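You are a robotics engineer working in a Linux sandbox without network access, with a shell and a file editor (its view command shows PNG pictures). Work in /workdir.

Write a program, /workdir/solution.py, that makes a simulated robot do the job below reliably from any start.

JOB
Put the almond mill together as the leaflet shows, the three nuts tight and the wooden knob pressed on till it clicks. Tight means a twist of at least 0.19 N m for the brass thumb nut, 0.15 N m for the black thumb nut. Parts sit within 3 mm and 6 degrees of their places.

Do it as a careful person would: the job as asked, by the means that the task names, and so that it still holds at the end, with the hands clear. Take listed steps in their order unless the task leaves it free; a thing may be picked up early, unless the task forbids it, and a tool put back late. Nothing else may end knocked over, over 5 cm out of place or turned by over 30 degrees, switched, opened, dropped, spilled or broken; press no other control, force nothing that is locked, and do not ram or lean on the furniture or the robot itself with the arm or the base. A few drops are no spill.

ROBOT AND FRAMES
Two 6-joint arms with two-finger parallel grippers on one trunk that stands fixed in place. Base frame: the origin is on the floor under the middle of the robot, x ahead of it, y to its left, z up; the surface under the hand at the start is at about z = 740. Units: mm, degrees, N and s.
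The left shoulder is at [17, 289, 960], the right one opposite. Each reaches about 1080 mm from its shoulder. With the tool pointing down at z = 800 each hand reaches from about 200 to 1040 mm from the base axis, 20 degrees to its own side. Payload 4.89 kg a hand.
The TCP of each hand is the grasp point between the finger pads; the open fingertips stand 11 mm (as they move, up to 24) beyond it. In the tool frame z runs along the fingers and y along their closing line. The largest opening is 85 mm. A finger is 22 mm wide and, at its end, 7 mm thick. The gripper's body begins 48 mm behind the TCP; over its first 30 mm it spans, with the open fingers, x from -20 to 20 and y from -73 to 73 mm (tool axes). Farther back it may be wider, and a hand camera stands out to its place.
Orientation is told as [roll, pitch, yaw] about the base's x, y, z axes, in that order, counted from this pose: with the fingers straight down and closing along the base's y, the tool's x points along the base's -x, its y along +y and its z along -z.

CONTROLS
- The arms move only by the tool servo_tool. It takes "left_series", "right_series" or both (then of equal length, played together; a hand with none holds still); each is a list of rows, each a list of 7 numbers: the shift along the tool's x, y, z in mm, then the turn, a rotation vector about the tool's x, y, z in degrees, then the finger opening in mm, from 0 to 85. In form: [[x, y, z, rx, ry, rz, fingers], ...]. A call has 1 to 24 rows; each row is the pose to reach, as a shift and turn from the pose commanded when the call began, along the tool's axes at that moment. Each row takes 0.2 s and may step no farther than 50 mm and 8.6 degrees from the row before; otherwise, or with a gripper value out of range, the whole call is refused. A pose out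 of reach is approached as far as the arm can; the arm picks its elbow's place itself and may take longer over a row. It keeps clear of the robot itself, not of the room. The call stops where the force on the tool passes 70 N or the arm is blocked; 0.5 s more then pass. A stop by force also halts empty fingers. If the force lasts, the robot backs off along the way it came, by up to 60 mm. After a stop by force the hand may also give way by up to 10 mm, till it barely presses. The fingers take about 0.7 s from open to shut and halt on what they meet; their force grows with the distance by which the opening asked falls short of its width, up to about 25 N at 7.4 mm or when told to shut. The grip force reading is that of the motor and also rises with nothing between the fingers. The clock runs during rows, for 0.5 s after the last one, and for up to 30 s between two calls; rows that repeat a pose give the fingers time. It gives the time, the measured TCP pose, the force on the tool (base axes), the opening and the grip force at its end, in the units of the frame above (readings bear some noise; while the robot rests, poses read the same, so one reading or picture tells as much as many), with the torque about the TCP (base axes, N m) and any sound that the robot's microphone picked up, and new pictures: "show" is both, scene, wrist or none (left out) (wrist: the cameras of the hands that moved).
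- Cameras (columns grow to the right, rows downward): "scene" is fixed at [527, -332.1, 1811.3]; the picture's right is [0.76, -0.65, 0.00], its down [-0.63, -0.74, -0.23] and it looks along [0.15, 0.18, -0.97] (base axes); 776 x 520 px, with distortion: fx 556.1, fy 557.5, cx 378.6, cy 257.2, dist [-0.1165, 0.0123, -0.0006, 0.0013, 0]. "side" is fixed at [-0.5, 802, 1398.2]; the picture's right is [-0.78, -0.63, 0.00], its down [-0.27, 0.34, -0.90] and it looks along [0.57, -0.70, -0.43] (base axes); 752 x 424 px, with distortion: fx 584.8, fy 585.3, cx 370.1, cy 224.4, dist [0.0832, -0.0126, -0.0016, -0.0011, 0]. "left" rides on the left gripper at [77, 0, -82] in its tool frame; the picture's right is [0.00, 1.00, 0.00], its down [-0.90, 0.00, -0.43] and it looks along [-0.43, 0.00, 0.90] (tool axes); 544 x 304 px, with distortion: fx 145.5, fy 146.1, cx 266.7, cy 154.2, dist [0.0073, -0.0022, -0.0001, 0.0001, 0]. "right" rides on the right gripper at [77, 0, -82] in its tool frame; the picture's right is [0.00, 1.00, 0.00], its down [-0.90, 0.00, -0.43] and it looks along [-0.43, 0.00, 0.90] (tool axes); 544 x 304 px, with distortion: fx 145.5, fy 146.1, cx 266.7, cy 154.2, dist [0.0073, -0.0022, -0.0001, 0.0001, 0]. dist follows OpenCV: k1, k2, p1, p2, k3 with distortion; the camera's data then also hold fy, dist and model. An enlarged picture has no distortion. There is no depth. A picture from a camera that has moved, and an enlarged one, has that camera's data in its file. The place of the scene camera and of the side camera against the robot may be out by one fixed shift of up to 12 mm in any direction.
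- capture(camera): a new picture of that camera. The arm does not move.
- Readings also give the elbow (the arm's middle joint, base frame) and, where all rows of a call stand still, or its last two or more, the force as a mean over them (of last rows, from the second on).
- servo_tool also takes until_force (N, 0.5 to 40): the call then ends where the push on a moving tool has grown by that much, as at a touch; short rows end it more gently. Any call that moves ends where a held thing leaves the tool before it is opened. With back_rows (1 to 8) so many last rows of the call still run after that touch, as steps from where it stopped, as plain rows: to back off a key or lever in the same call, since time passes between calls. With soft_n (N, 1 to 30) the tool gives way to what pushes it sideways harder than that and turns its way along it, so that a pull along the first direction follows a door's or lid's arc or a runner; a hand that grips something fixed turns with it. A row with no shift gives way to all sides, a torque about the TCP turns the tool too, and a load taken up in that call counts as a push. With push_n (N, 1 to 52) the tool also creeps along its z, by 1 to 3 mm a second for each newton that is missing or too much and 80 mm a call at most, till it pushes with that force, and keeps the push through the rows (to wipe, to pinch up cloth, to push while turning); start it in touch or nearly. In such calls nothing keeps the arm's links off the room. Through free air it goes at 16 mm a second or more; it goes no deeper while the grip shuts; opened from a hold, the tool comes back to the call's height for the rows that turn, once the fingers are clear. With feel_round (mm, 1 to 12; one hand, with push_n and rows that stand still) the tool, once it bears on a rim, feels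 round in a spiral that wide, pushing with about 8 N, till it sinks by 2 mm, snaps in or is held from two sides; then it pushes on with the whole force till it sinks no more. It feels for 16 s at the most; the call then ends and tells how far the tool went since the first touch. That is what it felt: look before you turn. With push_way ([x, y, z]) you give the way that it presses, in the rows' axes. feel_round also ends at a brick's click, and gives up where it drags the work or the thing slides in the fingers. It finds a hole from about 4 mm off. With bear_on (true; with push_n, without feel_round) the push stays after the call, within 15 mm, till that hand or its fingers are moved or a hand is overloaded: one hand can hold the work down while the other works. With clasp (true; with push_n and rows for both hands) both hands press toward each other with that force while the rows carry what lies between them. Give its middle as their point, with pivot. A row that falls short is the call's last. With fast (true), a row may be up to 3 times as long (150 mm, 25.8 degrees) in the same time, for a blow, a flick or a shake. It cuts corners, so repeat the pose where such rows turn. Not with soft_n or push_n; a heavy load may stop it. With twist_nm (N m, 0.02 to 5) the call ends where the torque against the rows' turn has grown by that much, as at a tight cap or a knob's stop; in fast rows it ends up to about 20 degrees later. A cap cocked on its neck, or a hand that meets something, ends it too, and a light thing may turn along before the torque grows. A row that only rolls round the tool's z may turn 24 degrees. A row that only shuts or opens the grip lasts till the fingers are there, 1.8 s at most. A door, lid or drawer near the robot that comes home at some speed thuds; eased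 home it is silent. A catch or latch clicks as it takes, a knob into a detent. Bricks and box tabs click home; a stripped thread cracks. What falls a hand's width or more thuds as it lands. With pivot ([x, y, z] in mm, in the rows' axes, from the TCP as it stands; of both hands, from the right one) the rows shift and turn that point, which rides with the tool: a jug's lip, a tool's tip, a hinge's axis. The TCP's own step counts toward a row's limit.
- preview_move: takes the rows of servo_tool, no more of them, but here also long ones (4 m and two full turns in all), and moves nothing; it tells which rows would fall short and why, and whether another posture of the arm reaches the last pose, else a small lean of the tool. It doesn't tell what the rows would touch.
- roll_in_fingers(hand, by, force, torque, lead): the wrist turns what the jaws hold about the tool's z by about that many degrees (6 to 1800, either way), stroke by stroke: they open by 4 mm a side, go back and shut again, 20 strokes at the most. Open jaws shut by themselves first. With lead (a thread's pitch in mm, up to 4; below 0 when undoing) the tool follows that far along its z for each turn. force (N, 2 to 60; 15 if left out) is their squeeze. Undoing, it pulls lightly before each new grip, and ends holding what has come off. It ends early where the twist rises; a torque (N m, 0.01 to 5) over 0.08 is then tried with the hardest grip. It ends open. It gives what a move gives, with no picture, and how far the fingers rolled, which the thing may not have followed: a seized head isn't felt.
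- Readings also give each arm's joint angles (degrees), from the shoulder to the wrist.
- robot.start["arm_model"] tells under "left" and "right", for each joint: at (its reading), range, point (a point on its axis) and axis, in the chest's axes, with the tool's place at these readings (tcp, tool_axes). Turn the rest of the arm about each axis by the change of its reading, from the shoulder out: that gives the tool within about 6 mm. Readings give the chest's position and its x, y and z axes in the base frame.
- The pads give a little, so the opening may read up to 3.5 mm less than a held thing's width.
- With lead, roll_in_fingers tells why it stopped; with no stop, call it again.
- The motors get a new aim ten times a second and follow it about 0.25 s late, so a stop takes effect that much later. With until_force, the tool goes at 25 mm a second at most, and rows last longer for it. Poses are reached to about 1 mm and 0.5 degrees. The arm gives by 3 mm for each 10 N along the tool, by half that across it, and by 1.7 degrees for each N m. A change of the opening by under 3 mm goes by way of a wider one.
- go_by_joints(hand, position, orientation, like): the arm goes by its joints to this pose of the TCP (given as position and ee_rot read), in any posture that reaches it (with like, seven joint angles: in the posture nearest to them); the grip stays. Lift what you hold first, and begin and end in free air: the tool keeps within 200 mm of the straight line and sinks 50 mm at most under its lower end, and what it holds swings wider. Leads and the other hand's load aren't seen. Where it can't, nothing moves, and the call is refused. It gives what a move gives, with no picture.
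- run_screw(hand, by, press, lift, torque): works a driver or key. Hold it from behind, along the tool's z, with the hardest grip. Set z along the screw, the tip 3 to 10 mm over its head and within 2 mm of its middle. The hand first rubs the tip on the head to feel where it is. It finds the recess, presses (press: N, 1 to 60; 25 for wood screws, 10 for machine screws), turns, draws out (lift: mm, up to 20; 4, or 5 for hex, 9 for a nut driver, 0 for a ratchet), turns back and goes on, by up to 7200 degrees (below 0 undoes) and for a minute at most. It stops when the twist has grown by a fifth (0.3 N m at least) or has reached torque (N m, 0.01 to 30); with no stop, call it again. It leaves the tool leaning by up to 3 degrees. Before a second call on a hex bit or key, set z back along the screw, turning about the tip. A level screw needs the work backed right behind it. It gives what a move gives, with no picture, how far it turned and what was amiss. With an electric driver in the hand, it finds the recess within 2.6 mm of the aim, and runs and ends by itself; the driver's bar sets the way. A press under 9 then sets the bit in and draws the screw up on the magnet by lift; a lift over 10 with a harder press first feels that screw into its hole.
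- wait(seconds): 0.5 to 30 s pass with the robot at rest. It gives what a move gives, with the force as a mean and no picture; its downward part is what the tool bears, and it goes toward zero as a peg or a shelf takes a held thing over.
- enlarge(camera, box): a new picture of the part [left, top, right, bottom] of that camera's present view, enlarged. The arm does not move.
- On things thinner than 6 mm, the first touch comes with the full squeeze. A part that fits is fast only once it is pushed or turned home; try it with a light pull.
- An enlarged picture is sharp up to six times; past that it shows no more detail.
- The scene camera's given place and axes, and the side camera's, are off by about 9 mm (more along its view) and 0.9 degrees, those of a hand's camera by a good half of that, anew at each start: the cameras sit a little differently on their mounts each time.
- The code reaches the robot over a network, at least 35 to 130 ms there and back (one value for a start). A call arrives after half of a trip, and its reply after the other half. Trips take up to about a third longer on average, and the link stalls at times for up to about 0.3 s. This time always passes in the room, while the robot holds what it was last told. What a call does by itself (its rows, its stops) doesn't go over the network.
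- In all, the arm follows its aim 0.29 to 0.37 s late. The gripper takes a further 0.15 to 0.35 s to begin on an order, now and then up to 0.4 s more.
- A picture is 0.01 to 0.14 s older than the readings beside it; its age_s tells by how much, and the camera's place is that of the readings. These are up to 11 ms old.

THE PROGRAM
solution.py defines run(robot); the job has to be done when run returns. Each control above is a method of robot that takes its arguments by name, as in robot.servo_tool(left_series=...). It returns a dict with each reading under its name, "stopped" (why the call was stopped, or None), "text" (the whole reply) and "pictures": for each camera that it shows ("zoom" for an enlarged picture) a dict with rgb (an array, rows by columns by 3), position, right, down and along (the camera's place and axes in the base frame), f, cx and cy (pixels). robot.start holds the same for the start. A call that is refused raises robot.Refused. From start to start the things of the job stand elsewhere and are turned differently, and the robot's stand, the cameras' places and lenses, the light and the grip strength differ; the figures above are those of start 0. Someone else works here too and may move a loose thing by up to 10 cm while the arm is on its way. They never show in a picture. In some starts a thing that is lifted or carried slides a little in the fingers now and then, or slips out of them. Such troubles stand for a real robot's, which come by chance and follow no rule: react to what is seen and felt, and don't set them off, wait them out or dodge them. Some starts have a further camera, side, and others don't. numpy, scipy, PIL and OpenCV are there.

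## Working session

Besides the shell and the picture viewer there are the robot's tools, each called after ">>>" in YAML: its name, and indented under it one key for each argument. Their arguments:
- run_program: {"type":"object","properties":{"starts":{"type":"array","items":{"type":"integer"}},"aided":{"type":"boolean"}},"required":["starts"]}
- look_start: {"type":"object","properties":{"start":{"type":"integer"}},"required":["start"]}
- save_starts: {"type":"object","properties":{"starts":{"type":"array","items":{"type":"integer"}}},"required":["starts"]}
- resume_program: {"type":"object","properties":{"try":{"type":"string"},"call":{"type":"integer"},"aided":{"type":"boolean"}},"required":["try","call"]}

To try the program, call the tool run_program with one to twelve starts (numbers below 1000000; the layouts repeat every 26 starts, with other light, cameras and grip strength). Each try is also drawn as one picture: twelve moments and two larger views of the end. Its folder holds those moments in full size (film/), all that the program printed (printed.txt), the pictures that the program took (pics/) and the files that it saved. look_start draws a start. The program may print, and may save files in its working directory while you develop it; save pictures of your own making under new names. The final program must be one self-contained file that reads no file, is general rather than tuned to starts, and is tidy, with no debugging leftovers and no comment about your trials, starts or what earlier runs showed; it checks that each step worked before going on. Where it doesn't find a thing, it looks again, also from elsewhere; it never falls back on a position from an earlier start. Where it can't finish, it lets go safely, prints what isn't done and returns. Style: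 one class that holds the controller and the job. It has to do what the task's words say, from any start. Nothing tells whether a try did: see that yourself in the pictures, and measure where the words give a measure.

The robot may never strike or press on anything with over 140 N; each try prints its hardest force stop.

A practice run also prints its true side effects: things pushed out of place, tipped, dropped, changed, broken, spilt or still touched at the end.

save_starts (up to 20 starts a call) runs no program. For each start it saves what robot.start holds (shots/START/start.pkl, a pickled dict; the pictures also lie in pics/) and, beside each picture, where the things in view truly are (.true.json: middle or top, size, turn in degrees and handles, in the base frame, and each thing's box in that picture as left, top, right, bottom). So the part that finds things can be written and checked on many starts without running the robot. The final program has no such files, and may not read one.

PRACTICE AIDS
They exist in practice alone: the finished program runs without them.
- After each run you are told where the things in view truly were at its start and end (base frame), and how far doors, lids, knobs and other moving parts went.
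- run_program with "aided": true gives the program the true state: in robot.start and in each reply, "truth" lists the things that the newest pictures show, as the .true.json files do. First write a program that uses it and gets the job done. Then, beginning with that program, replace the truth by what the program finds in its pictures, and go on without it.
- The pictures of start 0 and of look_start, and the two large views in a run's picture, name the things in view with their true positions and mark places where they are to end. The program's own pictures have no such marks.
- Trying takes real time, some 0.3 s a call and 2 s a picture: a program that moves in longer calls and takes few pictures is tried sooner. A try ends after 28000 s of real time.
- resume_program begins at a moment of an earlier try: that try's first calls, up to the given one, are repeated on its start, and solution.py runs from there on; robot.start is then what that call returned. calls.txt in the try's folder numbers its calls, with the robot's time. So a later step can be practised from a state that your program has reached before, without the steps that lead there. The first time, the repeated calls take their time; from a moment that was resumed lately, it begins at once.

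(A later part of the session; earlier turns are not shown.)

>>> run_program:
  starts: [42,26,27,28,30,31,32,34]
  aided: true

```text
start 42: the program ran to its end; ended at 106 s after 50 calls; force stops 0; side effects: none; picture: runs/020_start42/film.png
truly, at the start (base frame, mm): mill body middle [778.0, -56.0, 821.0], turned 92.0 degrees; flour drawer middle [653.0, -139.0, 760.0], turned -179.0 degrees; bronze bush middle [784.0, 70.0, 748.0], turned 104.0 degrees; mill spindle middle [745.0, 101.0, 816.0], turned -102.0 degrees; grinding cone middle [637.0, 10.0, 751.0], turned -14.0 degrees; grinding ring middle [546.0, 127.0, 755.0], turned -78.0 degrees; mill hopper middle [679.0, -280.0, 766.0], turned 111.0 degrees; mill bridge middle [523.0, -452.0, 744.0], turned -74.0 degrees; bronze bush middle [780.0, 267.0, 748.0], turned -65.0 degrees; red collar middle [857.0, -278.0, 746.0], turned -116.0 degrees; mill crank middle [482.0, -134.0, 752.0], turned 158.0 degrees; brass thumb nut middle [832.0, -462.0, 747.0], turned 112.0 degrees; brass thumb nut middle [589.0, -464.0, 747.0], turned 167.0 degrees; black thumb nut middle [475.0, -203.0, 749.0], turned 145.0 degrees; wooden knob middle [690.0, -434.0, 759.0], turned -51.0 degrees; parts block middle [755.0, 150.0, 750.0], turned -102.0 degrees
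truly, at the end (base frame, mm): mill body middle [778.0, -56.0, 821.0], turned 92.0 degrees; flour drawer middle [653.0, -139.0, 760.0], turned -179.0 degrees; bronze bush middle [784.0, 70.0, 748.0], turned 104.0 degrees; mill spindle middle [745.0, 101.0, 816.0], turned -102.0 degrees; grinding cone middle [637.0, 10.0, 751.0], turned -14.0 degrees; grinding ring middle [546.0, 127.0, 755.0], turned -78.0 degrees; mill hopper middle [679.0, -280.0, 766.0], turned 111.0 degrees; mill bridge middle [523.0, -452.0, 744.0], turned -74.0 degrees; bronze bush middle [780.0, 267.0, 748.0], turned -65.0 degrees; red collar middle [857.0, -278.0, 746.0], turned -116.0 degrees; mill crank middle [482.0, -134.0, 752.0], turned 158.0 degrees; brass thumb nut middle [832.0, -462.0, 747.0], turned 112.0 degrees; brass thumb nut middle [589.0, -464.0, 747.0], turned 167.0 degrees; black thumb nut middle [475.0, -203.0, 749.0], turned 145.0 degrees; wooden knob middle [690.0, -434.0, 759.0], turned -51.0 degrees
survey ['mill body'] [(array([ 673., -112.]), array([12., 12., 46.]))]
Trouble with the drawer: no place for the mill with room before its slot
  at 32 fit_drawer/slide_drawer_in/make_room_for/slide_mill/cheapest
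survey [] [(array([655., -97.]), array([12., 12., 46.]))]
Trouble with the drawer: no place for the mill with room before its slot
  at 41 fit_drawer/slide_drawer_in/make_room_for/slide_mill/cheapest
survey [] [(array([655., -97.]), array([12., 12., 46.]))]
Trouble with the drawer: no place for the mill with room before its slot
  at 50 fit_drawer/slide_drawer_in/make_room_for/slide_mill/cheapest
calls 50 clock 82

start 26: the program ran to its end; ended at 411 s after 269 calls; force stops 0; side effects: none; picture: runs/020_start26/film.png
truly, at the start (base frame, mm): mill body middle [743.0, -94.0, 821.0], turned -24.0 degrees; flour drawer middle [464.0, -58.0, 760.0], turned 51.0 degrees; bronze bush middle [797.0, 253.0, 748.0], turned 73.0 degrees; mill spindle middle [729.0, 117.0, 816.0], turned -83.0 degrees; grinding cone middle [613.0, 177.0, 751.0], turned -108.0 degrees; grinding ring middle [577.0, 51.0, 755.0], turned 11.0 degrees; mill hopper middle [715.0, -263.0, 766.0], turned 157.0 degrees; mill bridge middle [871.0, -443.0, 744.0], turned -18.0 degrees; bronze bush middle [863.0, 212.0, 748.0], turned 158.0 degrees; red collar middle [616.0, -474.0, 746.0], turned -64.0 degrees; mill crank middle [591.0, -291.0, 752.0], turned -138.0 degrees; brass thumb nut middle [663.0, -571.0, 747.0], turned 122.0 degrees; brass thumb nut middle [572.0, -65.0, 747.0], turned 179.0 degrees; black thumb nut middle [540.0, -379.0, 749.0], turned -25.0 degrees; wooden knob middle [677.0, -424.0, 759.0], turned 151.0 degrees; parts block middle [723.0, 167.0, 750.0], turned -83.0 degrees
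truly, at the end (base frame, mm): mill body middle [743.0, -94.0, 821.0], turned -24.0 degrees; flour drawer middle [737.0, -110.0, 768.0], turned -24.0 degrees; bronze bush middle [797.0, 253.0, 748.0], turned 73.0 degrees; mill spindle middle [744.0, -94.0, 861.0], turned -61.0 degrees; grinding cone middle [744.0, -94.0, 820.0], turned -151.0 degrees; grinding ring middle [743.0, -95.0, 811.0], turned 4.0 degrees; mill hopper middle [743.0, -95.0, 844.0], turned 98.0 degrees; mill bridge middle [779.0, -285.0, 744.0], turned -73.0 degrees; bronze bush middle [744.0, -94.0, 796.0], turned 114.0 degrees; red collar middle [616.0, -474.0, 746.0], turned -64.0 degrees; mill crank middle [591.0, -291.0, 752.0], turned -138.0 degrees; brass thumb nut middle [663.0, -571.0, 747.0], turned 122.0 degrees; brass thumb nut middle [572.0, -65.0, 747.0], turned 179.0 degrees; black thumb nut middle [540.0, -379.0, 749.0], turned -25.0 degrees; wooden knob middle [677.0, -424.0, 759.0], turned 151.0 degrees; leaflet middle [971.0, -133.0, 873.0], turned -88.0 degrees
survey ['mill body'] []
Trouble with the drawer: the flour drawer left the fingers
  at 52 fit_drawer/slide_drawer_in/fetch/take/line/play/check_load
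survey [] []
Trouble with the bridge: the mill bridge left the fingers
  at 269 <lambda>/stack/lower_onto/bring/hold_over/travel/play/check_load
Trouble with the bridge: no clear way for the right arm
  at 269 withdraw/park/travel
Trouble with the bridge: no clear way for the right arm
  at 269 withdraw/park/travel
calls 269 clock 411

start 27: the program ran to its end; ended at 304 s after 172 calls; force stops 0; side effects: none; picture: runs/020_start27/film.png
truly, at the start (base frame, mm): mill body middle [655.0, -170.0, 821.0], turned -90.0 degrees; flour drawer middle [511.0, -51.0, 760.0], turned 120.0 degrees; bronze bush middle [690.0, 179.0, 748.0], turned -34.0 degrees; mill spindle middle [669.0, 1.0, 816.0], turned -115.0 degrees; grinding cone middle [787.0, 73.0, 751.0], turned -175.0 degrees; grinding ring middle [412.0, 72.0, 755.0], turned -133.0 degrees; mill hopper middle [659.0, -320.0, 766.0], turned -76.0 degrees; mill bridge middle [474.0, -350.0, 744.0], turned 49.0 degrees; bronze bush middle [769.0, -194.0, 748.0], turned 82.0 degrees; red collar middle [590.0, -557.0, 746.0], turned -4.0 degrees; mill crank middle [532.0, -201.0, 752.0], turned 38.0 degrees; brass thumb nut middle [739.0, -386.0, 747.0], turned 20.0 degrees; brass thumb nut middle [651.0, -505.0, 747.0], turned 97.0 degrees; black thumb nut middle [561.0, 87.0, 749.0], turned 130.0 degrees; wooden knob middle [753.0, -540.0, 759.0], turned 87.0 degrees; parts block middle [690.0, 46.0, 750.0], turned -115.0 degrees
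truly, at the end (base frame, mm): mill body middle [656.0, -170.0, 821.0], turned -90.0 degrees; flour drawer middle [638.0, -170.0, 768.0], turned -90.0 degrees; bronze bush middle [690.0, 179.0, 748.0], turned -34.0 degrees; mill spindle middle [655.0, -170.0, 861.0], turned -127.0 degrees; grinding cone middle [763.0, 3.0, 754.0], turned -153.0 degrees; grinding ring middle [412.0, 72.0, 755.0], turned -133.0 degrees; mill hopper middle [659.0, -320.0, 766.0], turned -76.0 degrees; mill bridge middle [474.0, -350.0, 744.0], turned 49.0 degrees; bronze bush middle [656.0, -170.0, 796.0], turned 82.0 degrees; red collar middle [590.0, -557.0, 746.0], turned -4.0 degrees; mill crank middle [379.0, -152.0, 752.0], turned 60.0 degrees; brass thumb nut middle [739.0, -386.0, 747.0], turned 20.0 degrees; brass thumb nut middle [651.0, -505.0, 747.0], turned 97.0 degrees; black thumb nut middle [561.0, 87.0, 749.0], turned 130.0 degrees; wooden knob middle [753.0, -540.0, 759.0], turned 87.0 degrees; parts block middle [690.0, 46.0, 750.0], turned -115.0 degrees
survey ['mill body'] []
Trouble with the cone: the grinding cone left the fingers
  at 144 cone/stack/lower_onto/bring/hold_over/travel/play/check_load
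survey [] []
Trouble with the cone: the grinding cone is not where it was
  at 157 cone/stack/lower_onto/bring/fetch/free_up/set_aside/take/find_loose
survey ['grinding cone'] []
  left on mill grinding cone [-0.54  1.74 -3.76 -0.3  -0.4  -5.59] 0.53 113
Trouble with the cone: the grinding cone is not where it was
  at 172 cone/stack/lower_onto/bring/fetch/take/find_loose
calls 172 clock 304

start 28: the program ran to its end; ended at 1626 s after 877 calls; force stops 0; side effects: none; picture: runs/020_start28/film.png
truly, at the start (base frame, mm): mill body middle [726.0, -153.0, 821.0], turned -89.0 degrees; flour drawer middle [647.0, -5.0, 760.0], turned 89.0 degrees; bronze bush middle [559.0, -44.0, 748.0], turned -113.0 degrees; mill spindle middle [819.0, 18.0, 816.0], turned -90.0 degrees; grinding cone middle [622.0, 89.0, 751.0], turned -78.0 degrees; grinding ring middle [717.0, 154.0, 755.0], turned 120.0 degrees; mill hopper middle [988.0, -463.0, 766.0], turned 94.0 degrees; mill bridge middle [607.0, -549.0, 744.0], turned 88.0 degrees; bronze bush middle [898.0, 140.0, 748.0], turned 144.0 degrees; red collar middle [741.0, -433.0, 746.0], turned -16.0 degrees; mill crank middle [595.0, -341.0, 752.0], turned -32.0 degrees; brass thumb nut middle [604.0, -144.0, 747.0], turned -109.0 degrees; brass thumb nut middle [780.0, -600.0, 747.0], turned 29.0 degrees; black thumb nut middle [613.0, 138.0, 749.0], turned -175.0 degrees; wooden knob middle [755.0, -342.0, 759.0], turned -49.0 degrees; parts block middle [818.0, 68.0, 750.0], turned -90.0 degrees
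truly, at the end (base frame, mm): mill body middle [727.0, -153.0, 821.0], turned -89.0 degrees; flour drawer middle [710.0, -154.0, 768.0], turned -89.0 degrees; bronze bush middle [726.0, -153.0, 796.0], turned -102.0 degrees; mill spindle middle [726.0, -153.0, 861.0], turned -41.0 degrees; grinding cone middle [726.0, -153.0, 820.0], turned -41.0 degrees; grinding ring middle [727.0, -154.0, 811.0], turned 93.0 degrees; mill hopper middle [727.0, -154.0, 844.0], turned 154.0 degrees; mill bridge middle [727.0, -153.0, 888.0], turned 91.0 degrees; bronze bush middle [727.0, -153.0, 892.0], turned 106.0 degrees; red collar middle [727.0, -154.0, 907.0], turned 29.0 degrees; mill crank middle [705.0, -186.0, 925.0], turned -124.0 degrees; brass thumb nut middle [728.0, -215.0, 899.0], turned -159.0 degrees; brass thumb nut middle [725.0, -91.0, 899.0], turned 64.0 degrees; black thumb nut middle [726.0, -154.0, 931.0], turned 147.0 degrees; wooden knob middle [684.0, -217.0, 941.0], turned -39.0 degrees
survey ['mill body'] [(array([844., 328.]), array([24., 13., 46.]))]
  slid brass thumb nut 40 [-1.42  0.03  1.41 -0.01  3.52 -0.  ] 0.3 0.52
  slid flour drawer 53 [-1.57 -0.04  1.72  0.02 -2.53 -0.12] 0.55 0.67
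  slid flour drawer 57 [ 0.93 -0.   -1.58  0.02  3.36 -0.09] 0.66 0.77
  slid brass thumb nut 275 [-1.64 -0.01 -1.56  0.    6.54  0.  ] 0.39 0.55
Trouble with the first brass nut: the brass thumb nut does not get tight
  at 355 <lambda>/fit_brass_nut/tighten
survey ['brass thumb nut'] []
  left on mill brass thumb nut [-0.64 -0.03 -1.27  0.04  0.07  0.01] 0.73 114
  slid brass thumb nut 420 [-2.74  0.    6.25  0.   -5.98 -0.  ] 0.22 0.61
Trouble with the second brass nut: the brass thumb nut does not get tight
  at 510 <lambda>/fit_brass_nut/tighten
survey ['brass thumb nut'] []
  left on mill brass thumb nut [-0.1   1.01 -1.84 -0.3  -0.2  -0.02] 0.71 113
  slid bronze bush 601 [-1.44 -0.03  1.    0.02  2.55  0.  ] 0.55 0.87
The mill is put together.
calls 877 clock 1626

start 30: the program ran to its end; ended at 927 s after 570 calls; force stops 0; side effects: none; picture: runs/020_start30/film.png
truly, at the start (base frame, mm): mill body middle [676.0, -135.0, 821.0], turned -44.0 degrees; flour drawer middle [405.0, -19.0, 760.0], turned 133.0 degrees; bronze bush middle [584.0, 123.0, 748.0], turned -138.0 degrees; mill spindle middle [702.0, 44.0, 816.0], turned -109.0 degrees; grinding cone middle [652.0, 288.0, 751.0], turned -104.0 degrees; grinding ring middle [559.0, 218.0, 755.0], turned 7.0 degrees; mill hopper middle [470.0, -196.0, 766.0], turned 71.0 degrees; mill bridge middle [917.0, -321.0, 744.0], turned -10.0 degrees; bronze bush middle [503.0, -61.0, 748.0], turned 172.0 degrees; red collar middle [701.0, -285.0, 746.0], turned 141.0 degrees; mill crank middle [475.0, -386.0, 752.0], turned -71.0 degrees; brass thumb nut middle [577.0, -322.0, 747.0], turned 115.0 degrees; brass thumb nut middle [633.0, -454.0, 747.0], turned 132.0 degrees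; black thumb nut middle [425.0, 80.0, 749.0], turned -64.0 degrees; wooden knob middle [732.0, -383.0, 759.0], turned 178.0 degrees; parts block middle [718.0, 91.0, 750.0], turned -109.0 degrees
truly, at the end (base frame, mm): mill body middle [676.0, -135.0, 821.0], turned -44.0 degrees; flour drawer middle [664.0, -147.0, 768.0], turned -44.0 degrees; bronze bush middle [676.0, -135.0, 892.0], turned -141.0 degrees; mill spindle middle [676.0, -135.0, 861.0], turned 5.0 degrees; grinding cone middle [676.0, -134.0, 820.0], turned -84.0 degrees; grinding ring middle [676.0, -135.0, 811.0], turned -127.0 degrees; mill hopper middle [676.0, -135.0, 844.0], turned 27.0 degrees; mill bridge middle [676.0, -134.0, 888.0], turned -44.0 degrees; bronze bush middle [676.0, -134.0, 796.0], turned 149.0 degrees; red collar middle [675.0, -135.0, 907.0], turned 152.0 degrees; mill crank middle [683.0, -173.0, 925.0], turned -78.0 degrees; brass thumb nut middle [720.0, -178.0, 899.0], turned 108.0 degrees; brass thumb nut middle [631.0, -92.0, 899.0], turned 127.0 degrees; black thumb nut middle [676.0, -136.0, 931.0], turned -52.0 degrees; wooden knob middle [691.0, -210.0, 940.0], turned -171.0 degrees
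survey ['mill body'] []
  slid brass thumb nut 262 [-1.64  0.02 -1.33 -0.    6.71 -0.  ] 0.35 0.55
  slid mill crank 432 [-1.36  0.04  1.22 -0.01  2.41 -0.18] 0.78 0.92
The mill is put together.
calls 570 clock 927

start 31: the program ran to its end; ended at 1010 s after 643 calls; force stops 0; side effects: none; picture: runs/020_start31/film.png
truly, at the start (base frame, mm): mill body middle [764.0, -206.0, 821.0], turned -92.0 degrees; flour drawer middle [605.0, -173.0, 760.0], turned 91.0 degrees; bronze bush middle [944.0, 125.0, 748.0], turned -21.0 degrees; mill spindle middle [921.0, 55.0, 816.0], turned -70.0 degrees; grinding cone middle [708.0, 175.0, 751.0], turned 174.0 degrees; grinding ring middle [797.0, -8.0, 755.0], turned -88.0 degrees; mill hopper middle [730.0, -532.0, 766.0], turned -43.0 degrees; mill bridge middle [946.0, -472.0, 744.0], turned -88.0 degrees; bronze bush middle [699.0, -82.0, 748.0], turned 116.0 degrees; red collar middle [928.0, -122.0, 746.0], turned 115.0 degrees; mill crank middle [603.0, -60.0, 752.0], turned -170.0 degrees; brass thumb nut middle [726.0, -341.0, 747.0], turned 133.0 degrees; brass thumb nut middle [669.0, -351.0, 747.0], turned -137.0 degrees; black thumb nut middle [717.0, 4.0, 749.0], turned 157.0 degrees; wooden knob middle [912.0, -335.0, 759.0], turned 142.0 degrees; slide valve middle [695.0, 464.0, 754.0], turned -90.0 degrees
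truly, at the end (base frame, mm): mill body middle [764.0, -206.0, 821.0], turned -92.0 degrees; flour drawer middle [747.0, -206.0, 768.0], turned -92.0 degrees; bronze bush middle [764.0, -207.0, 892.0], turned -77.0 degrees; mill spindle middle [764.0, -207.0, 861.0], turned 45.0 degrees; grinding cone middle [765.0, -206.0, 820.0], turned -132.0 degrees; grinding ring middle [764.0, -206.0, 811.0], turned -105.0 degrees; mill hopper middle [765.0, -206.0, 844.0], turned 30.0 degrees; mill bridge middle [765.0, -207.0, 888.0], turned -92.0 degrees; bronze bush middle [765.0, -206.0, 796.0], turned 99.0 degrees; red collar middle [764.0, -207.0, 907.0], turned 97.0 degrees; mill crank middle [741.0, -238.0, 925.0], turned -127.0 degrees; brass thumb nut middle [762.0, -268.0, 899.0], turned 139.0 degrees; brass thumb nut middle [767.0, -144.0, 899.0], turned -130.0 degrees; black thumb nut middle [764.0, -208.0, 931.0], turned 121.0 degrees; wooden knob middle [717.0, -268.0, 940.0], turned 151.0 degrees
survey ['mill body'] []
Trouble with the drawer: the flour drawer is not where it was
  at 35 fit_drawer/slide_drawer_in/fetch/take/find_loose
survey [] []
  slid brass thumb nut 255 [-2.39 -0.01 -0.04  0.01  4.59  0.  ] 0.25 0.49
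  slid brass thumb nut 311 [-2.95 -0.03  0.7   0.01  2.22  0.  ] 0.18 0.54
The mill is put together.
calls 643 clock 1010

start 32: the program ran to its end; ended at 134 s after 50 calls; force stops 0; side effects: none; picture: runs/020_start32/film.png
truly, at the start (base frame, mm): mill body middle [760.0, -36.0, 821.0], turned -84.0 degrees; flour drawer middle [614.0, 107.0, 760.0], turned 84.0 degrees; bronze bush middle [800.0, 282.0, 748.0], turned -70.0 degrees; mill spindle middle [849.0, 109.0, 816.0], turned -91.0 degrees; grinding cone middle [722.0, 153.0, 751.0], turned 123.0 degrees; grinding ring middle [971.0, 286.0, 755.0], turned -43.0 degrees; mill hopper middle [840.0, -271.0, 766.0], turned -115.0 degrees; mill bridge middle [657.0, -204.0, 744.0], turned 15.0 degrees; bronze bush middle [609.0, 24.0, 748.0], turned -128.0 degrees; red collar middle [687.0, -286.0, 746.0], turned -144.0 degrees; mill crank middle [671.0, -424.0, 752.0], turned -93.0 degrees; brass thumb nut middle [731.0, -351.0, 747.0], turned 38.0 degrees; brass thumb nut middle [802.0, -410.0, 747.0], turned -126.0 degrees; black thumb nut middle [616.0, -98.0, 749.0], turned 126.0 degrees; wooden knob middle [737.0, -289.0, 759.0], turned 87.0 degrees; parts block middle [850.0, 159.0, 750.0], turned -91.0 degrees
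truly, at the end (base frame, mm): mill body middle [760.0, -36.0, 821.0], turned -84.0 degrees; flour drawer middle [614.0, 107.0, 760.0], turned 84.0 degrees; bronze bush middle [800.0, 282.0, 748.0], turned -70.0 degrees; mill spindle middle [849.0, 109.0, 816.0], turned -91.0 degrees; grinding cone middle [722.0, 153.0, 751.0], turned 123.0 degrees; grinding ring middle [971.0, 286.0, 755.0], turned -43.0 degrees; mill hopper middle [840.0, -271.0, 766.0], turned -115.0 degrees; mill bridge middle [657.0, -204.0, 744.0], turned 15.0 degrees; bronze bush middle [609.0, 24.0, 748.0], turned -128.0 degrees; red collar middle [687.0, -286.0, 746.0], turned -144.0 degrees; mill crank middle [671.0, -424.0, 752.0], turned -93.0 degrees; brass thumb nut middle [731.0, -351.0, 747.0], turned 38.0 degrees; brass thumb nut middle [802.0, -410.0, 747.0], turned -126.0 degrees; black thumb nut middle [616.0, -98.0, 749.0], turned 126.0 degrees; wooden knob middle [737.0, -289.0, 759.0], turned 87.0 degrees
survey ['mill body'] [(array([586.,  76.]), array([ 5., 41., 46.]))]
Trouble with the drawer: no way to move the flour drawer
  at 32 fit_drawer/slide_drawer_in/fetch/free_up/set_aside
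survey [] [(array([602.,  70.]), array([ 5., 41., 46.]))]
Trouble with the drawer: no way to move the flour drawer
  at 41 fit_drawer/slide_drawer_in/fetch/free_up/set_aside
survey [] [(array([602.,  70.]), array([ 5., 41., 46.]))]
Trouble with the drawer: no way to move the flour drawer
  at 50 fit_drawer/slide_drawer_in/fetch/free_up/set_aside
calls 50 clock 82

start 34: the program ran to its end; ended at 1010 s after 612 calls; force stops 0; side effects: none; picture: runs/020_start34/film.png
truly, at the start (base frame, mm): mill body middle [708.0, -85.0, 821.0], turned -90.0 degrees; flour drawer middle [483.0, -39.0, 760.0], turned 148.0 degrees; bronze bush middle [578.0, 180.0, 748.0], turned 130.0 degrees; mill spindle middle [745.0, 58.0, 816.0], turned -96.0 degrees; grinding cone middle [611.0, -97.0, 751.0], turned 116.0 degrees; grinding ring middle [565.0, 254.0, 755.0], turned -62.0 degrees; mill hopper middle [789.0, -304.0, 766.0], turned 7.0 degrees; mill bridge middle [538.0, -385.0, 744.0], turned -23.0 degrees; bronze bush middle [504.0, 78.0, 748.0], turned 44.0 degrees; red collar middle [896.0, -435.0, 746.0], turned -151.0 degrees; mill crank middle [679.0, -325.0, 752.0], turned 176.0 degrees; brass thumb nut middle [690.0, -203.0, 747.0], turned -72.0 degrees; brass thumb nut middle [576.0, -156.0, 747.0], turned -146.0 degrees; black thumb nut middle [630.0, 168.0, 749.0], turned -57.0 degrees; wooden knob middle [575.0, -282.0, 759.0], turned 95.0 degrees; parts block middle [750.0, 108.0, 750.0], turned -96.0 degrees
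truly, at the end (base frame, mm): mill body middle [678.0, -101.0, 821.0], turned -94.0 degrees; flour drawer middle [661.0, -100.0, 768.0], turned -94.0 degrees; bronze bush middle [677.0, -101.0, 892.0], turned 101.0 degrees; mill spindle middle [678.0, -101.0, 861.0], turned -137.0 degrees; grinding cone middle [678.0, -101.0, 820.0], turned 43.0 degrees; grinding ring middle [677.0, -101.0, 811.0], turned -81.0 degrees; mill hopper middle [677.0, -101.0, 844.0], turned 63.0 degrees; mill bridge middle [678.0, -100.0, 888.0], turned 86.0 degrees; bronze bush middle [679.0, -100.0, 796.0], turned 12.0 degrees; red collar middle [677.0, -101.0, 907.0], turned -143.0 degrees; mill crank middle [652.0, -131.0, 925.0], turned -130.0 degrees; brass thumb nut middle [682.0, -39.0, 899.0], turned -68.0 degrees; brass thumb nut middle [674.0, -162.0, 899.0], turned -140.0 degrees; black thumb nut middle [676.0, -102.0, 931.0], turned 164.0 degrees; wooden knob middle [628.0, -160.0, 940.0], turned 101.0 degrees
survey ['mill body'] []
Trouble with the drawer: the right arm fell short
  at 69 fit_drawer/slide_drawer_in/make_room_for/slide_mill/find_body/travel/play
survey [] []
  slid flour drawer 109 [ 0.44 -0.03 -1.15 -0.    3.34  0.17] 0.67 0.89
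  slid grinding cone 193 [-2.57 -0.    2.17  0.01  3.88  0.  ] 0.46 0.72
  slid brass thumb nut 306 [-6.09  0.01  6.94 -0.   -2.7   0.  ] 0.38 0.55
  slid brass thumb nut 309 [ 3.31  0.02 -5.51 -0.01  4.38 -0.  ] 0.37 0.51
  slid brass thumb nut 362 [-2.35 -0.    0.84 -0.    2.72 -0.  ] 0.31 0.58
The mill is put together.
calls 612 clock 1010
```

```bash
cd /workdir/dev; ls; wc -l src/*.py
```

```text
a.png
b.png
base.py
body.pkl
c.png
cal0.py
cal1.py
col0.py
d.png
dims.py
dims2.py
e1.py
e2.py
e3.py
e4.py
e5.py
e6.py
e7.py
ed.py
fake.py
g0.png
g1.png
geo.py
harness.py
ld.py
leaf.png
leaf_a.png
leaf_b.png
leaf_c.png
m.py
mk.sh
mosaic.py
room0.py
shapes0.py
src
src_v0
src_v1
src_v2
sv.py
t0.py
t1.py
t2.py
tr.py
u.py
why.py
x1.py
x2.py
x3.py
x4.py
x5.py
x6.py
xlib.py
   198 src/a_geo.py
   147 src/b_parts.py
   146 src/c_vision.py
   238 src/d_survey.py
   508 src/e_ctrl.py
   194 src/f_find.py
   669 src/g_job.py
  2100 total
```

```bash
cd /workdir/dev; cat src/a_geo.py src/b_parts.py
```

```text
"""Puts the almond mill together in the leaflet's order. Units: mm, degrees, N."""

from functools import lru_cache, partial
from itertools import product
from types import SimpleNamespace as Rec

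import cv2
import numpy as np
from scipy.optimize import least_squares
from scipy.spatial.distance import cdist
from scipy.spatial.transform import Rotation

# ---------------------------------------------------------------- poses


def pose(xyz=(0, 0, 0), yaw=0.0, pitch=0.0, roll=0.0):
    """A 4 x 4 pose: turned about x, then y, then z, then shifted."""
    m = shift(*xyz)
    m[:3, :3] = Rotation.from_euler("xyz", [roll, pitch, yaw], degrees=True).as_matrix()
    return m


def shift(x=0.0, y=0.0, z=0.0):
    m = np.eye(4)
    m[:3, 3] = x, y, z
    return m


def twist(v):
    """The pose of a shift and a rotation vector."""
    m = shift(*v[:3])
    m[:3, :3] = cv2.Rodrigues(np.radians(np.array(v[3:6], float)))[0]
    return m


def untwist(m):
    return np.r_[m[:3, 3], Rotation.from_matrix(m[:3, :3]).as_rotvec(degrees=True)]


def spin(angle):
    return twist([0, 0, 0, 0, 0, angle])


def nudged(m, v):
    """m turned about its own origin and shifted, both along the outer frame's axes."""
    return shift(*m[:3, 3]) @ twist(v) @ shift(*-m[:3, 3]) @ m


def raised(m, height):
    return shift(z=height) @ m


def inv(m):
    out = np.eye(4)
    out[:3, :3] = m[:3, :3].T
    out[:3, 3] = -m[:3, :3].T @ m[:3, 3]
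    return out


def apply(m, points):
    """The points carried by one pose, or by each of a stack of poses."""
    if m.ndim == 3:
        return points @ m[:, :3, :3].transpose(0, 2, 1) + m[:, None, :3, 3]
    return np.asarray(points, float) @ m[:3, :3].T + m[:3, 3]


def length(v):
    return np.linalg.norm(v, axis=-1)


def unit(v):
    return v / np.maximum(length(v), 1e-9)[..., None]


def wrap(angle, period=360.0):
    return (angle + period / 2) % period - period / 2


def bearing(v):
    return np.degrees(np.arctan2(v[1], v[0]))


def lattice(*axes):
    return np.stack(np.meshgrid(*axes, indexing="ij"), -1).reshape(-1, len(axes))


def span(reach, step):
    """Even steps from -reach to reach, zero among them."""
    n = int(np.ceil(reach / step))
    return np.linspace(-reach, reach, 2 * n + 1)


# ---------------------------------------------------------------- shapes


def lathe(*profile, at=shift()):
    """A solid of revolution about z from (radius, height) pairs."""
    r, z = np.array(profile, float).T
    return Rec(r=r, z=z, lo=np.array([-r.max(), -r.max(), z[0]]), hi=np.array([r.max(), r.max(), z[-1]]), at=at)


def cylinder(radius, z0, z1, x=0.0, y=0.0):
    return lathe((radius, z0), (radius, z1), at=shift(x, y))


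def box(x0, x1, y0, y1, z0, z1, at=shift()):
    return Rec(r=None, lo=np.array([x0, y0, z0], float), hi=np.array([x1, y1, z1], float), at=at)


def square(half, z0, z1):
    return box(-half, half, -half, half, z0, z1)


def gap(solid, points):
    """A lower bound of the points' distances from the solid, below zero inside it."""
    x, y, z = np.moveaxis((points - solid.at[:3, 3]) @ solid.at[:3, :3], -1, 0)
    ends = np.maximum(solid.lo[2] - z, z - solid.hi[2])
    if solid.r is not None:
        return np.maximum(ends, np.sqrt(x * x + y * y) - np.interp(z, solid.z, solid.r))
    sides = np.maximum(np.maximum(solid.lo[0] - x, x - solid.hi[0]), np.maximum(solid.lo[1] - y, y - solid.hi[1]))
    return np.maximum(ends, sides)


def inside(form, points, grow=0.0):
    hit = np.all((points > form.lo - grow) & (points < form.hi + grow), axis=-1)
    near = points[hit]
    filled = np.any([gap(solid, near) < grow for solid in form.solids], axis=0)
    for hole in form.holes:
        filled &= gap(hole, near) > -grow
    hit[hit] = filled
    return hit


def skin(solid, step):
    """Points that cover the solid's surface."""
    counts = np.clip(np.ceil((solid.hi - solid.lo) / step).astype(int) + 1, 2, 16)
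    u = lattice(*(np.linspace(-1, 1, n) for n in counts))
    u = u[abs(u).max(1) > 0.999]
    p = (solid.lo + solid.hi + u * (solid.hi - solid.lo)) / 2
    if solid.r is not None:
        p[:, :2] = unit(u[:, :2]) * (abs(u[:, :2]).max(1) * np.interp(p[:, 2], solid.z, solid.r))[:, None]
    return apply(solid.at, p)


def shape(solids, holes=(), grain=6.0):
    """Solids less holes, with points all over the solids and a ball round them."""
    points = np.vstack([skin(solid, grain) for solid in solids])
    lo, hi = points.min(0), points.max(0)
    return Rec(solids=list(solids), holes=list(holes), skin=points, lo=lo - 0.5, hi=hi + 0.5,
               middle=(lo + hi) / 2, radius=length(points - (lo + hi) / 2).max())


def rims(solid, step):
    """Points and tangents along the circles of a lathe or the twelve edges of a box."""
    runs = []
    if solid.r is None:
        for a in range(3):
            n = int(np.clip((solid.hi[a] - solid.lo[a]) / step, 5, 40))
            axes = [(solid.lo[k], solid.hi[k]) for k in range(3)]
            axes[a] = np.linspace(solid.lo[a], solid.hi[a], n + 2)[1:-1]
            runs.append((lattice(*axes), np.tile(np.eye(3)[a], (4 * n, 1))))
    else:
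        for r, z in zip(solid.r, solid.z):
            a = np.linspace(0, 2 * np.pi, int(np.clip(2 * np.pi * r / step, 20, 72)), endpoint=False)
            runs.append((np.c_[r * np.cos(a), r * np.sin(a), z + 0 * a], np.c_[-np.sin(a), np.cos(a), 0 * a]))
    return [(apply(solid.at, p), t @ solid.at[:3, :3].T) for p, t in runs]


def creases(form, step):
    """Points, tangents and outward directions along the sharp edges of the shape's surface."""
    p, t = (np.vstack(v) for v in zip(*(run for s in form.solids + form.holes for run in rims(s, step))))
    u = unit(np.cross(t, np.where(abs(t[:, 2:]) > 0.9, [1, 0, 0], [0, 0, 1])))
    a = (np.arange(24)[:, None, None] + 0.5) * np.pi / 12
    ways = np.cos(a) * u + np.sin(a) * np.cross(t, u)
    free = ~inside(form, p + 0.3 * ways)
    share = free.mean(0)
    keep = (share > 0.1) & (share < 0.9) & (abs(share - 0.5) > 0.06)
    return p[keep], t[keep], unit((ways * free[..., None]).sum(0))[keep]


def flanks(form, eye, step):
    """Points, tangents and outward directions along the lathes' sides as seen from eye."""
    for solid in (s for s in form.solids if s.r is not None):
        e, axes = apply(inv(solid.at), eye), solid.at[:3, :3]
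        for r0, r1, z0, z1 in zip(solid.r, solid.r[1:], solid.z, solid.z[1:]):
            slope = (r1 - r0) / (z1 - z0)
            cosine = (r0 + slope * (e[2] - z0)) / max(length(e[:2]), 1e-6)
            if abs(cosine) > 0.95 or z1 - z0 < 2:
                continue
            n = int(np.clip((z1 - z0) / step, 2, 30))
            k = (np.arange(n)[:, None] + 0.5) / n
            for a in np.arctan2(e[1], e[0]) + np.array([-1, 1]) * np.arccos(cosine):
                d = np.array([np.cos(a), np.sin(a), 0])
                along = (r1 - r0) * d + [0, 0, z1 - z0]
                yield (apply(solid.at, r0 * d + [0, 0, z0] + k * along), np.tile(axes @ unit(along), (n, 1)),
                       np.tile(axes @ unit(d - [0, 0, slope]), (n, 1)))


# ---------------------------------------------------------------- the mill's parts

POST = 62.0
CRANK_PIN = 76.3
CRANK_BEARING = -35.0
DRAWER_SEAT = pose((0, -45.3, 6), 90)
DRAWER_KNOB = 17.8
KNOB_AXIS = pose((0, 0, 20.8), pitch=-90)
BODY_AND_LANE = box(-85, 85, -170, 60, 0, 60)
KNOB_ON_CRANK = shift(CRANK_PIN, 0, 7.4)
BLOCK_HOLES = (-50, 0, 50)


def part(name, solids, holes, tints, width, band, floor, rests=(0, 90, 180), turns=None, grip_x=None, step=1.5):
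    """A kind of part, standing on its origin.

    The pads take it where it is `width` wide, between the heights in `band`, and keep above `floor`:
    across its y at grip_x, else across its axis. It can lie tipped about its y by the angles in `rests`.
    `turns` is the turn that leaves it unchanged, None if any does.
    """
    form = shape(solids, holes, grain=4 * step)
    tipped = [pose(pitch=angle) for angle in rests]
    return Rec(name=name, form=form, step=step, creases=creases(form, step), tints=np.array(tints), width=width,
               band=band, floor=floor, rests=[raised(at, -apply(at, form.skin)[:, 2].min()) for at in tipped],
               turns=turns, grip_x=grip_x)


# Colours, as tints against the bench's wood.
GREEN, RED, BROWN, CREAM = (-0.56, 0.12, 0.0), (0.85, 0.22, -0.9), (0.18, -0.08, -0.87), (-0.07, 0.03, -0.15)
WHITE, STEEL, BLACK, IRON = (-0.15, 0.21, 0.42), (-0.15, 0.18, -0.1), (-0.16, 0.23, -0.8), (-0.04, 0.08, -0.85)
BRASS, BRONZE, BOXWOOD = (0.06, -0.67, -0.25), (0.28, -0.4, -0.2), (0.07, -0.05, -0.55)
RED_GLINT = (0.55, 0.22, -0.5)
BRASS_GLINTS, BRONZE_GLINTS = [(-0.05, -0.45, 0.3), (-0.14, -0.15, 0.45)], [(0.1, -0.25, 0.3), (-0.1, 0.0, 0.4)]

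BODY = part(
    "mill body",
    [box(-85, 85, -60, 60, 0, 6), box(-73.2, -28.8, -45.3, 48.2, 6, 44.5), box(28.8, 73.2, -45.3, 48.2, 6, 44.5),
     box(-28.8, 28.8, 42, 48.2, 6, 44.5), box(-75, 75, -45.1, 51.1, 44.5, 55.5), cylinder(32, 55.5, 61),
     *(cylinder(6.4, 55.5, 144, x) for x in (-POST, POST)),
     *(lathe((2.9, 144), (2.9, 162), (2, 163), at=shift(x)) for x in (-POST, POST))],
    [lathe((26.6, 55.5), (26.6, 59.5), (27.2, 61), (27.2, 80)), cylinder(8.05, 44, 55.5),
     *(cylinder(4.25, 44, 55.5, y=y) for y in (-17.5, 17.5))],
    [GREEN], width=64, band=(57, 61), floor=56.7, rests=[0], turns=360, step=3)
DRAWER = part(
    "flour drawer",
    [box(0, 83.3, -27.8, 27.8, 0, 33.3), box(-4.9, 0, -29.5, 29.5, 0, 40),
     lathe((4, 4.9), (4, 16), at=KNOB_AXIS), lathe((8.9, 16), (8.9, 23), (6.5, 26), at=KNOB_AXIS)],
    [box(3, 81, -25.4, 25.4, 3, 33.3)],
    [BOXWOOD, BROWN], width=55.6, band=(10, 32), floor=9, rests=(0, 90, 175.4), turns=360, grip_x=14.5, step=2.5)
BUSH = part("bronze bush", [cylinder(7.4, 0, 8), cylinder(11.8, 8, 17)], [lathe((6, 0), (5.3, 1), (5.3, 17))],
            [BRONZE, *BRONZE_GLINTS], width=23.6, band=(9, 17), floor=10.5)
SPINDLE = part(
    "mill spindle",
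    [lathe((4, 0), (5, 1.5), (5, 15)), cylinder(9, 15, 19.2), square(5.04, 19.2, 37.3), cylinder(4.95, 37.3, 123.2),
     square(3.45, 123.2, 130.3), cylinder(2.7, 130.3, 143)], [],
    [STEEL, WHITE, IRON], width=9.9, band=(92, 122), floor=85, rests=[92.9], turns=90)
CONE = part("grinding cone", [lathe((15.8, 0), (15.8, 10.5), (11.1, 22))], [square(5.4, 0, 22)],
            [IRON, STEEL], width=32, band=(0, 10), floor=1.5, rests=(0, 105, 180), turns=90)
RING = part("grinding ring", [cylinder(26.05, 0, 30)], [lathe((19.1, 0), (21.5, 30))],
            [IRON, STEEL], width=52.1, band=(14, 30), floor=12, step=2)
HOPPER = part("mill hopper", [lathe((29.8, 0), (29.8, 28), (38.3, 53))],
              [cylinder(26.7, 0, 8), lathe((22.1, 8), (35.7, 53))],
              [CREAM], width=76.6, band=(50, 53), floor=38, rests=(0, 81, 180), step=2.5)
BRIDGE = part("mill bridge", [box(-76, 76, -13, 13, 0, 8)],
              [cylinder(8.25, 0, 8), *(cylinder(3.7, 0, 8, x) for x in (-POST, POST))],
              [GREEN], width=26, band=(0, 8), floor=1.5, rests=[0], turns=180, grip_x=0, step=2.5)
BRASS_NUT = part("brass thumb nut", [cylinder(7.5, 0, 3.8), cylinder(12.9, 3.8, 14)], [cylinder(2.95, 0, 14)],
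                 [BRASS, *BRASS_GLINTS], width=25.8, band=(4, 14), floor=4)
COLLAR = part("red collar", [cylinder(14.05, 0, 12)], [cylinder(5.3, 0, 12)],
              [RED, RED_GLINT], width=28.4, band=(0, 12), floor=2, rests=(0, 90))
CRANK = part("mill crank", [box(-11.9, 88.2, -11, 11, 0, 7.4), cylinder(4, 7.4, 24, CRANK_PIN)], [square(3.95, 0, 7.4)],
             [STEEL, WHITE], width=22, band=(0, 7.4), floor=1.5, rests=(0, 190.7), turns=360, grip_x=8, step=2)
BLACK_NUT = part("black thumb nut", [cylinder(7.9, 0, 4.8), cylinder(12.4, 4.8, 16), lathe((9, 16), (5.8, 19))],
                 [cylinder(2.9, 0, 13)], [BLACK], width=25.6, band=(5, 16), floor=4.5)
KNOB = part("wooden knob", [lathe((11.45, 0), (11.45, 17), (14.5, 24), (14.5, 32.8), (8.5, 39))],
            [cylinder(4.2, 0, 17)], [BROWN], width=29, band=(24, 33), floor=15, rests=(0, 84, 180))
BLOCK = part("parts block", [box(-85, 85, -30, 30, 0, 20)], [cylinder(6, 5, 20, x) for x in BLOCK_HOLES],
             [WHITE], width=60, band=(0, 20), floor=2, rests=[0], turns=180, grip_x=0, step=3)
LEAFLET = part("leaflet", [box(0, 1, -213, 213, 0, 305, pose(pitch=30))], [],
               [WHITE], width=0, band=None, floor=0, rests=[0], turns=360, step=6)
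KIT = [BODY, BLOCK, DRAWER, BUSH, BUSH, SPINDLE, CONE, RING, HOPPER, BRIDGE, BRASS_NUT, BRASS_NUT, COLLAR, CRANK,
       BLACK_NUT, KNOB]

# ---------------------------------------------------------------- the robot

SIDES = {"left": 1, "right": -1}
DOWN = np.diag([-1.0, 1.0, -1.0, 1.0])
CAMERA_MOUNT = shift(77, 0, -82) @ pose(pitch=-25.44) @ spin(90)
UPPER_ARM, FOREARM, WRIST_SIDE, WRIST_AHEAD, WRIST_TO_TCP = 425.0, 392.0, 134.0, 100.0, 242.0
FULL_OPENING = 85.0


def pointing(xyz, yaw, tilt=0.0):
    """A tool pose whose fingers lean from straight down toward the heading yaw."""
    return pose(xyz, yaw, -tilt) @ DOWN


def finger_tip(opening):
    """How far the fingertips stand beyond the TCP."""
    return np.sqrt(57.5 ** 2 - (opening / 2 - 5.1) ** 2) - 32.7


@lru_cache(maxsize=None)
def gripper(opening):
    """The hand's shape in the tool frame."""
    def link(y0, z0, y1, z1, half_width, side):
        at = side @ pose((0, y0, z0), roll=bearing((y1 - y0, z1 - z0)))
        return box(-half_width, half_width, 0, np.hypot(y1 - y0, z1 - z0), -7, 7, at)

    tip, y = finger_tip(opening), opening / 2
    solids = [box(-20, 20, -42, 42, -100, -48), cylinder(38, -200, -98), box(-57, -33, -15, 15, -125, -85),
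              box(64, 101, -15, 15, -119, -85), box(38, 70, -10, 10, -125, -105)]
    for side in (spin(0), spin(180)):
        solids += [box(-11, 11, y, y + 7.5, tip - 37.5, tip, side), box(-8, 8, y + 7.5, y + 13, tip - 38, tip - 6, side),
                   box(-15, 15, y + 3, y + 31, tip - 57, tip - 38, side),
                   link(13, -58, y + 9, tip - 45, 19, side), link(59, -90, y + 24, tip - 50, 12, side)]
    return shape(solids, grain=8.0)


def arm_posture(side, base, tools):
    """For a stack of tool poses: balls that cover the arm, room left in its joints, and its last joint's turn."""
    z = tools[:, :3, 2]
    wrist = tools[:, :3, 3] - WRIST_TO_TCP * z
    w = wrist - base
    radius = length(w[:, :2])
    heading = np.arctan2(w[:, 1], w[:, 0]) + side * np.arcsin(np.minimum(WRIST_SIDE / radius, 1))
    ahead = np.c_[np.cos(heading), np.sin(heading), 0 * heading]
    left = np.c_[-np.sin(heading), np.cos(heading), 0 * heading]
    u = unit(np.cross(z, left))
    bend = wrist - WRIST_AHEAD * u
    out, up = ((bend - base) * ahead).sum(1), (bend - base)[:, 2]
    stretch = np.hypot(out, up)
    lift = np.arctan2(up, out) + np.arccos(np.clip(
        (UPPER_ARM ** 2 + stretch ** 2 - FOREARM ** 2) / (2 * UPPER_ARM * stretch), -1, 1))
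    elbow = base + UPPER_ARM * (np.cos(lift)[:, None] * ahead + np.sin(lift)[:, None] * [0, 0, 1])
    inward = -side * WRIST_SIDE * left
    links = [(base + inward, elbow + inward, 6, 58), (elbow + inward, elbow, 3, 62), (elbow, bend - inward, 8, 47),
             (bend - inward, bend, 4, 52), (bend, wrist, 3, 48), (wrist - 15 * z, wrist + 30 * z, 2, 45)]
    balls = np.stack([a + k * (b - a) for a, b, n, _ in links for k in np.linspace(0, 1, n)], 1)
    radii = np.concatenate([np.full(n, float(r)) for _, _, n, r in links])
    roll = np.degrees(np.arctan2(-(u * tools[:, :3, 1]).sum(1), -(u * tools[:, :3, 0]).sum(1)))
    reach = (UPPER_ARM + FOREARM - 10 - stretch) / 4
    room = np.array([reach, (stretch - 190) / 4, (radius - 190) / 4,
                     (170 - abs(roll)) / 3, 60 * (0.96 - abs((z * left).sum(1)))]).min(1)
    return Rec(balls=balls, radii=radii, room=room, reach=reach, heading=np.degrees(heading), roll=roll)
```

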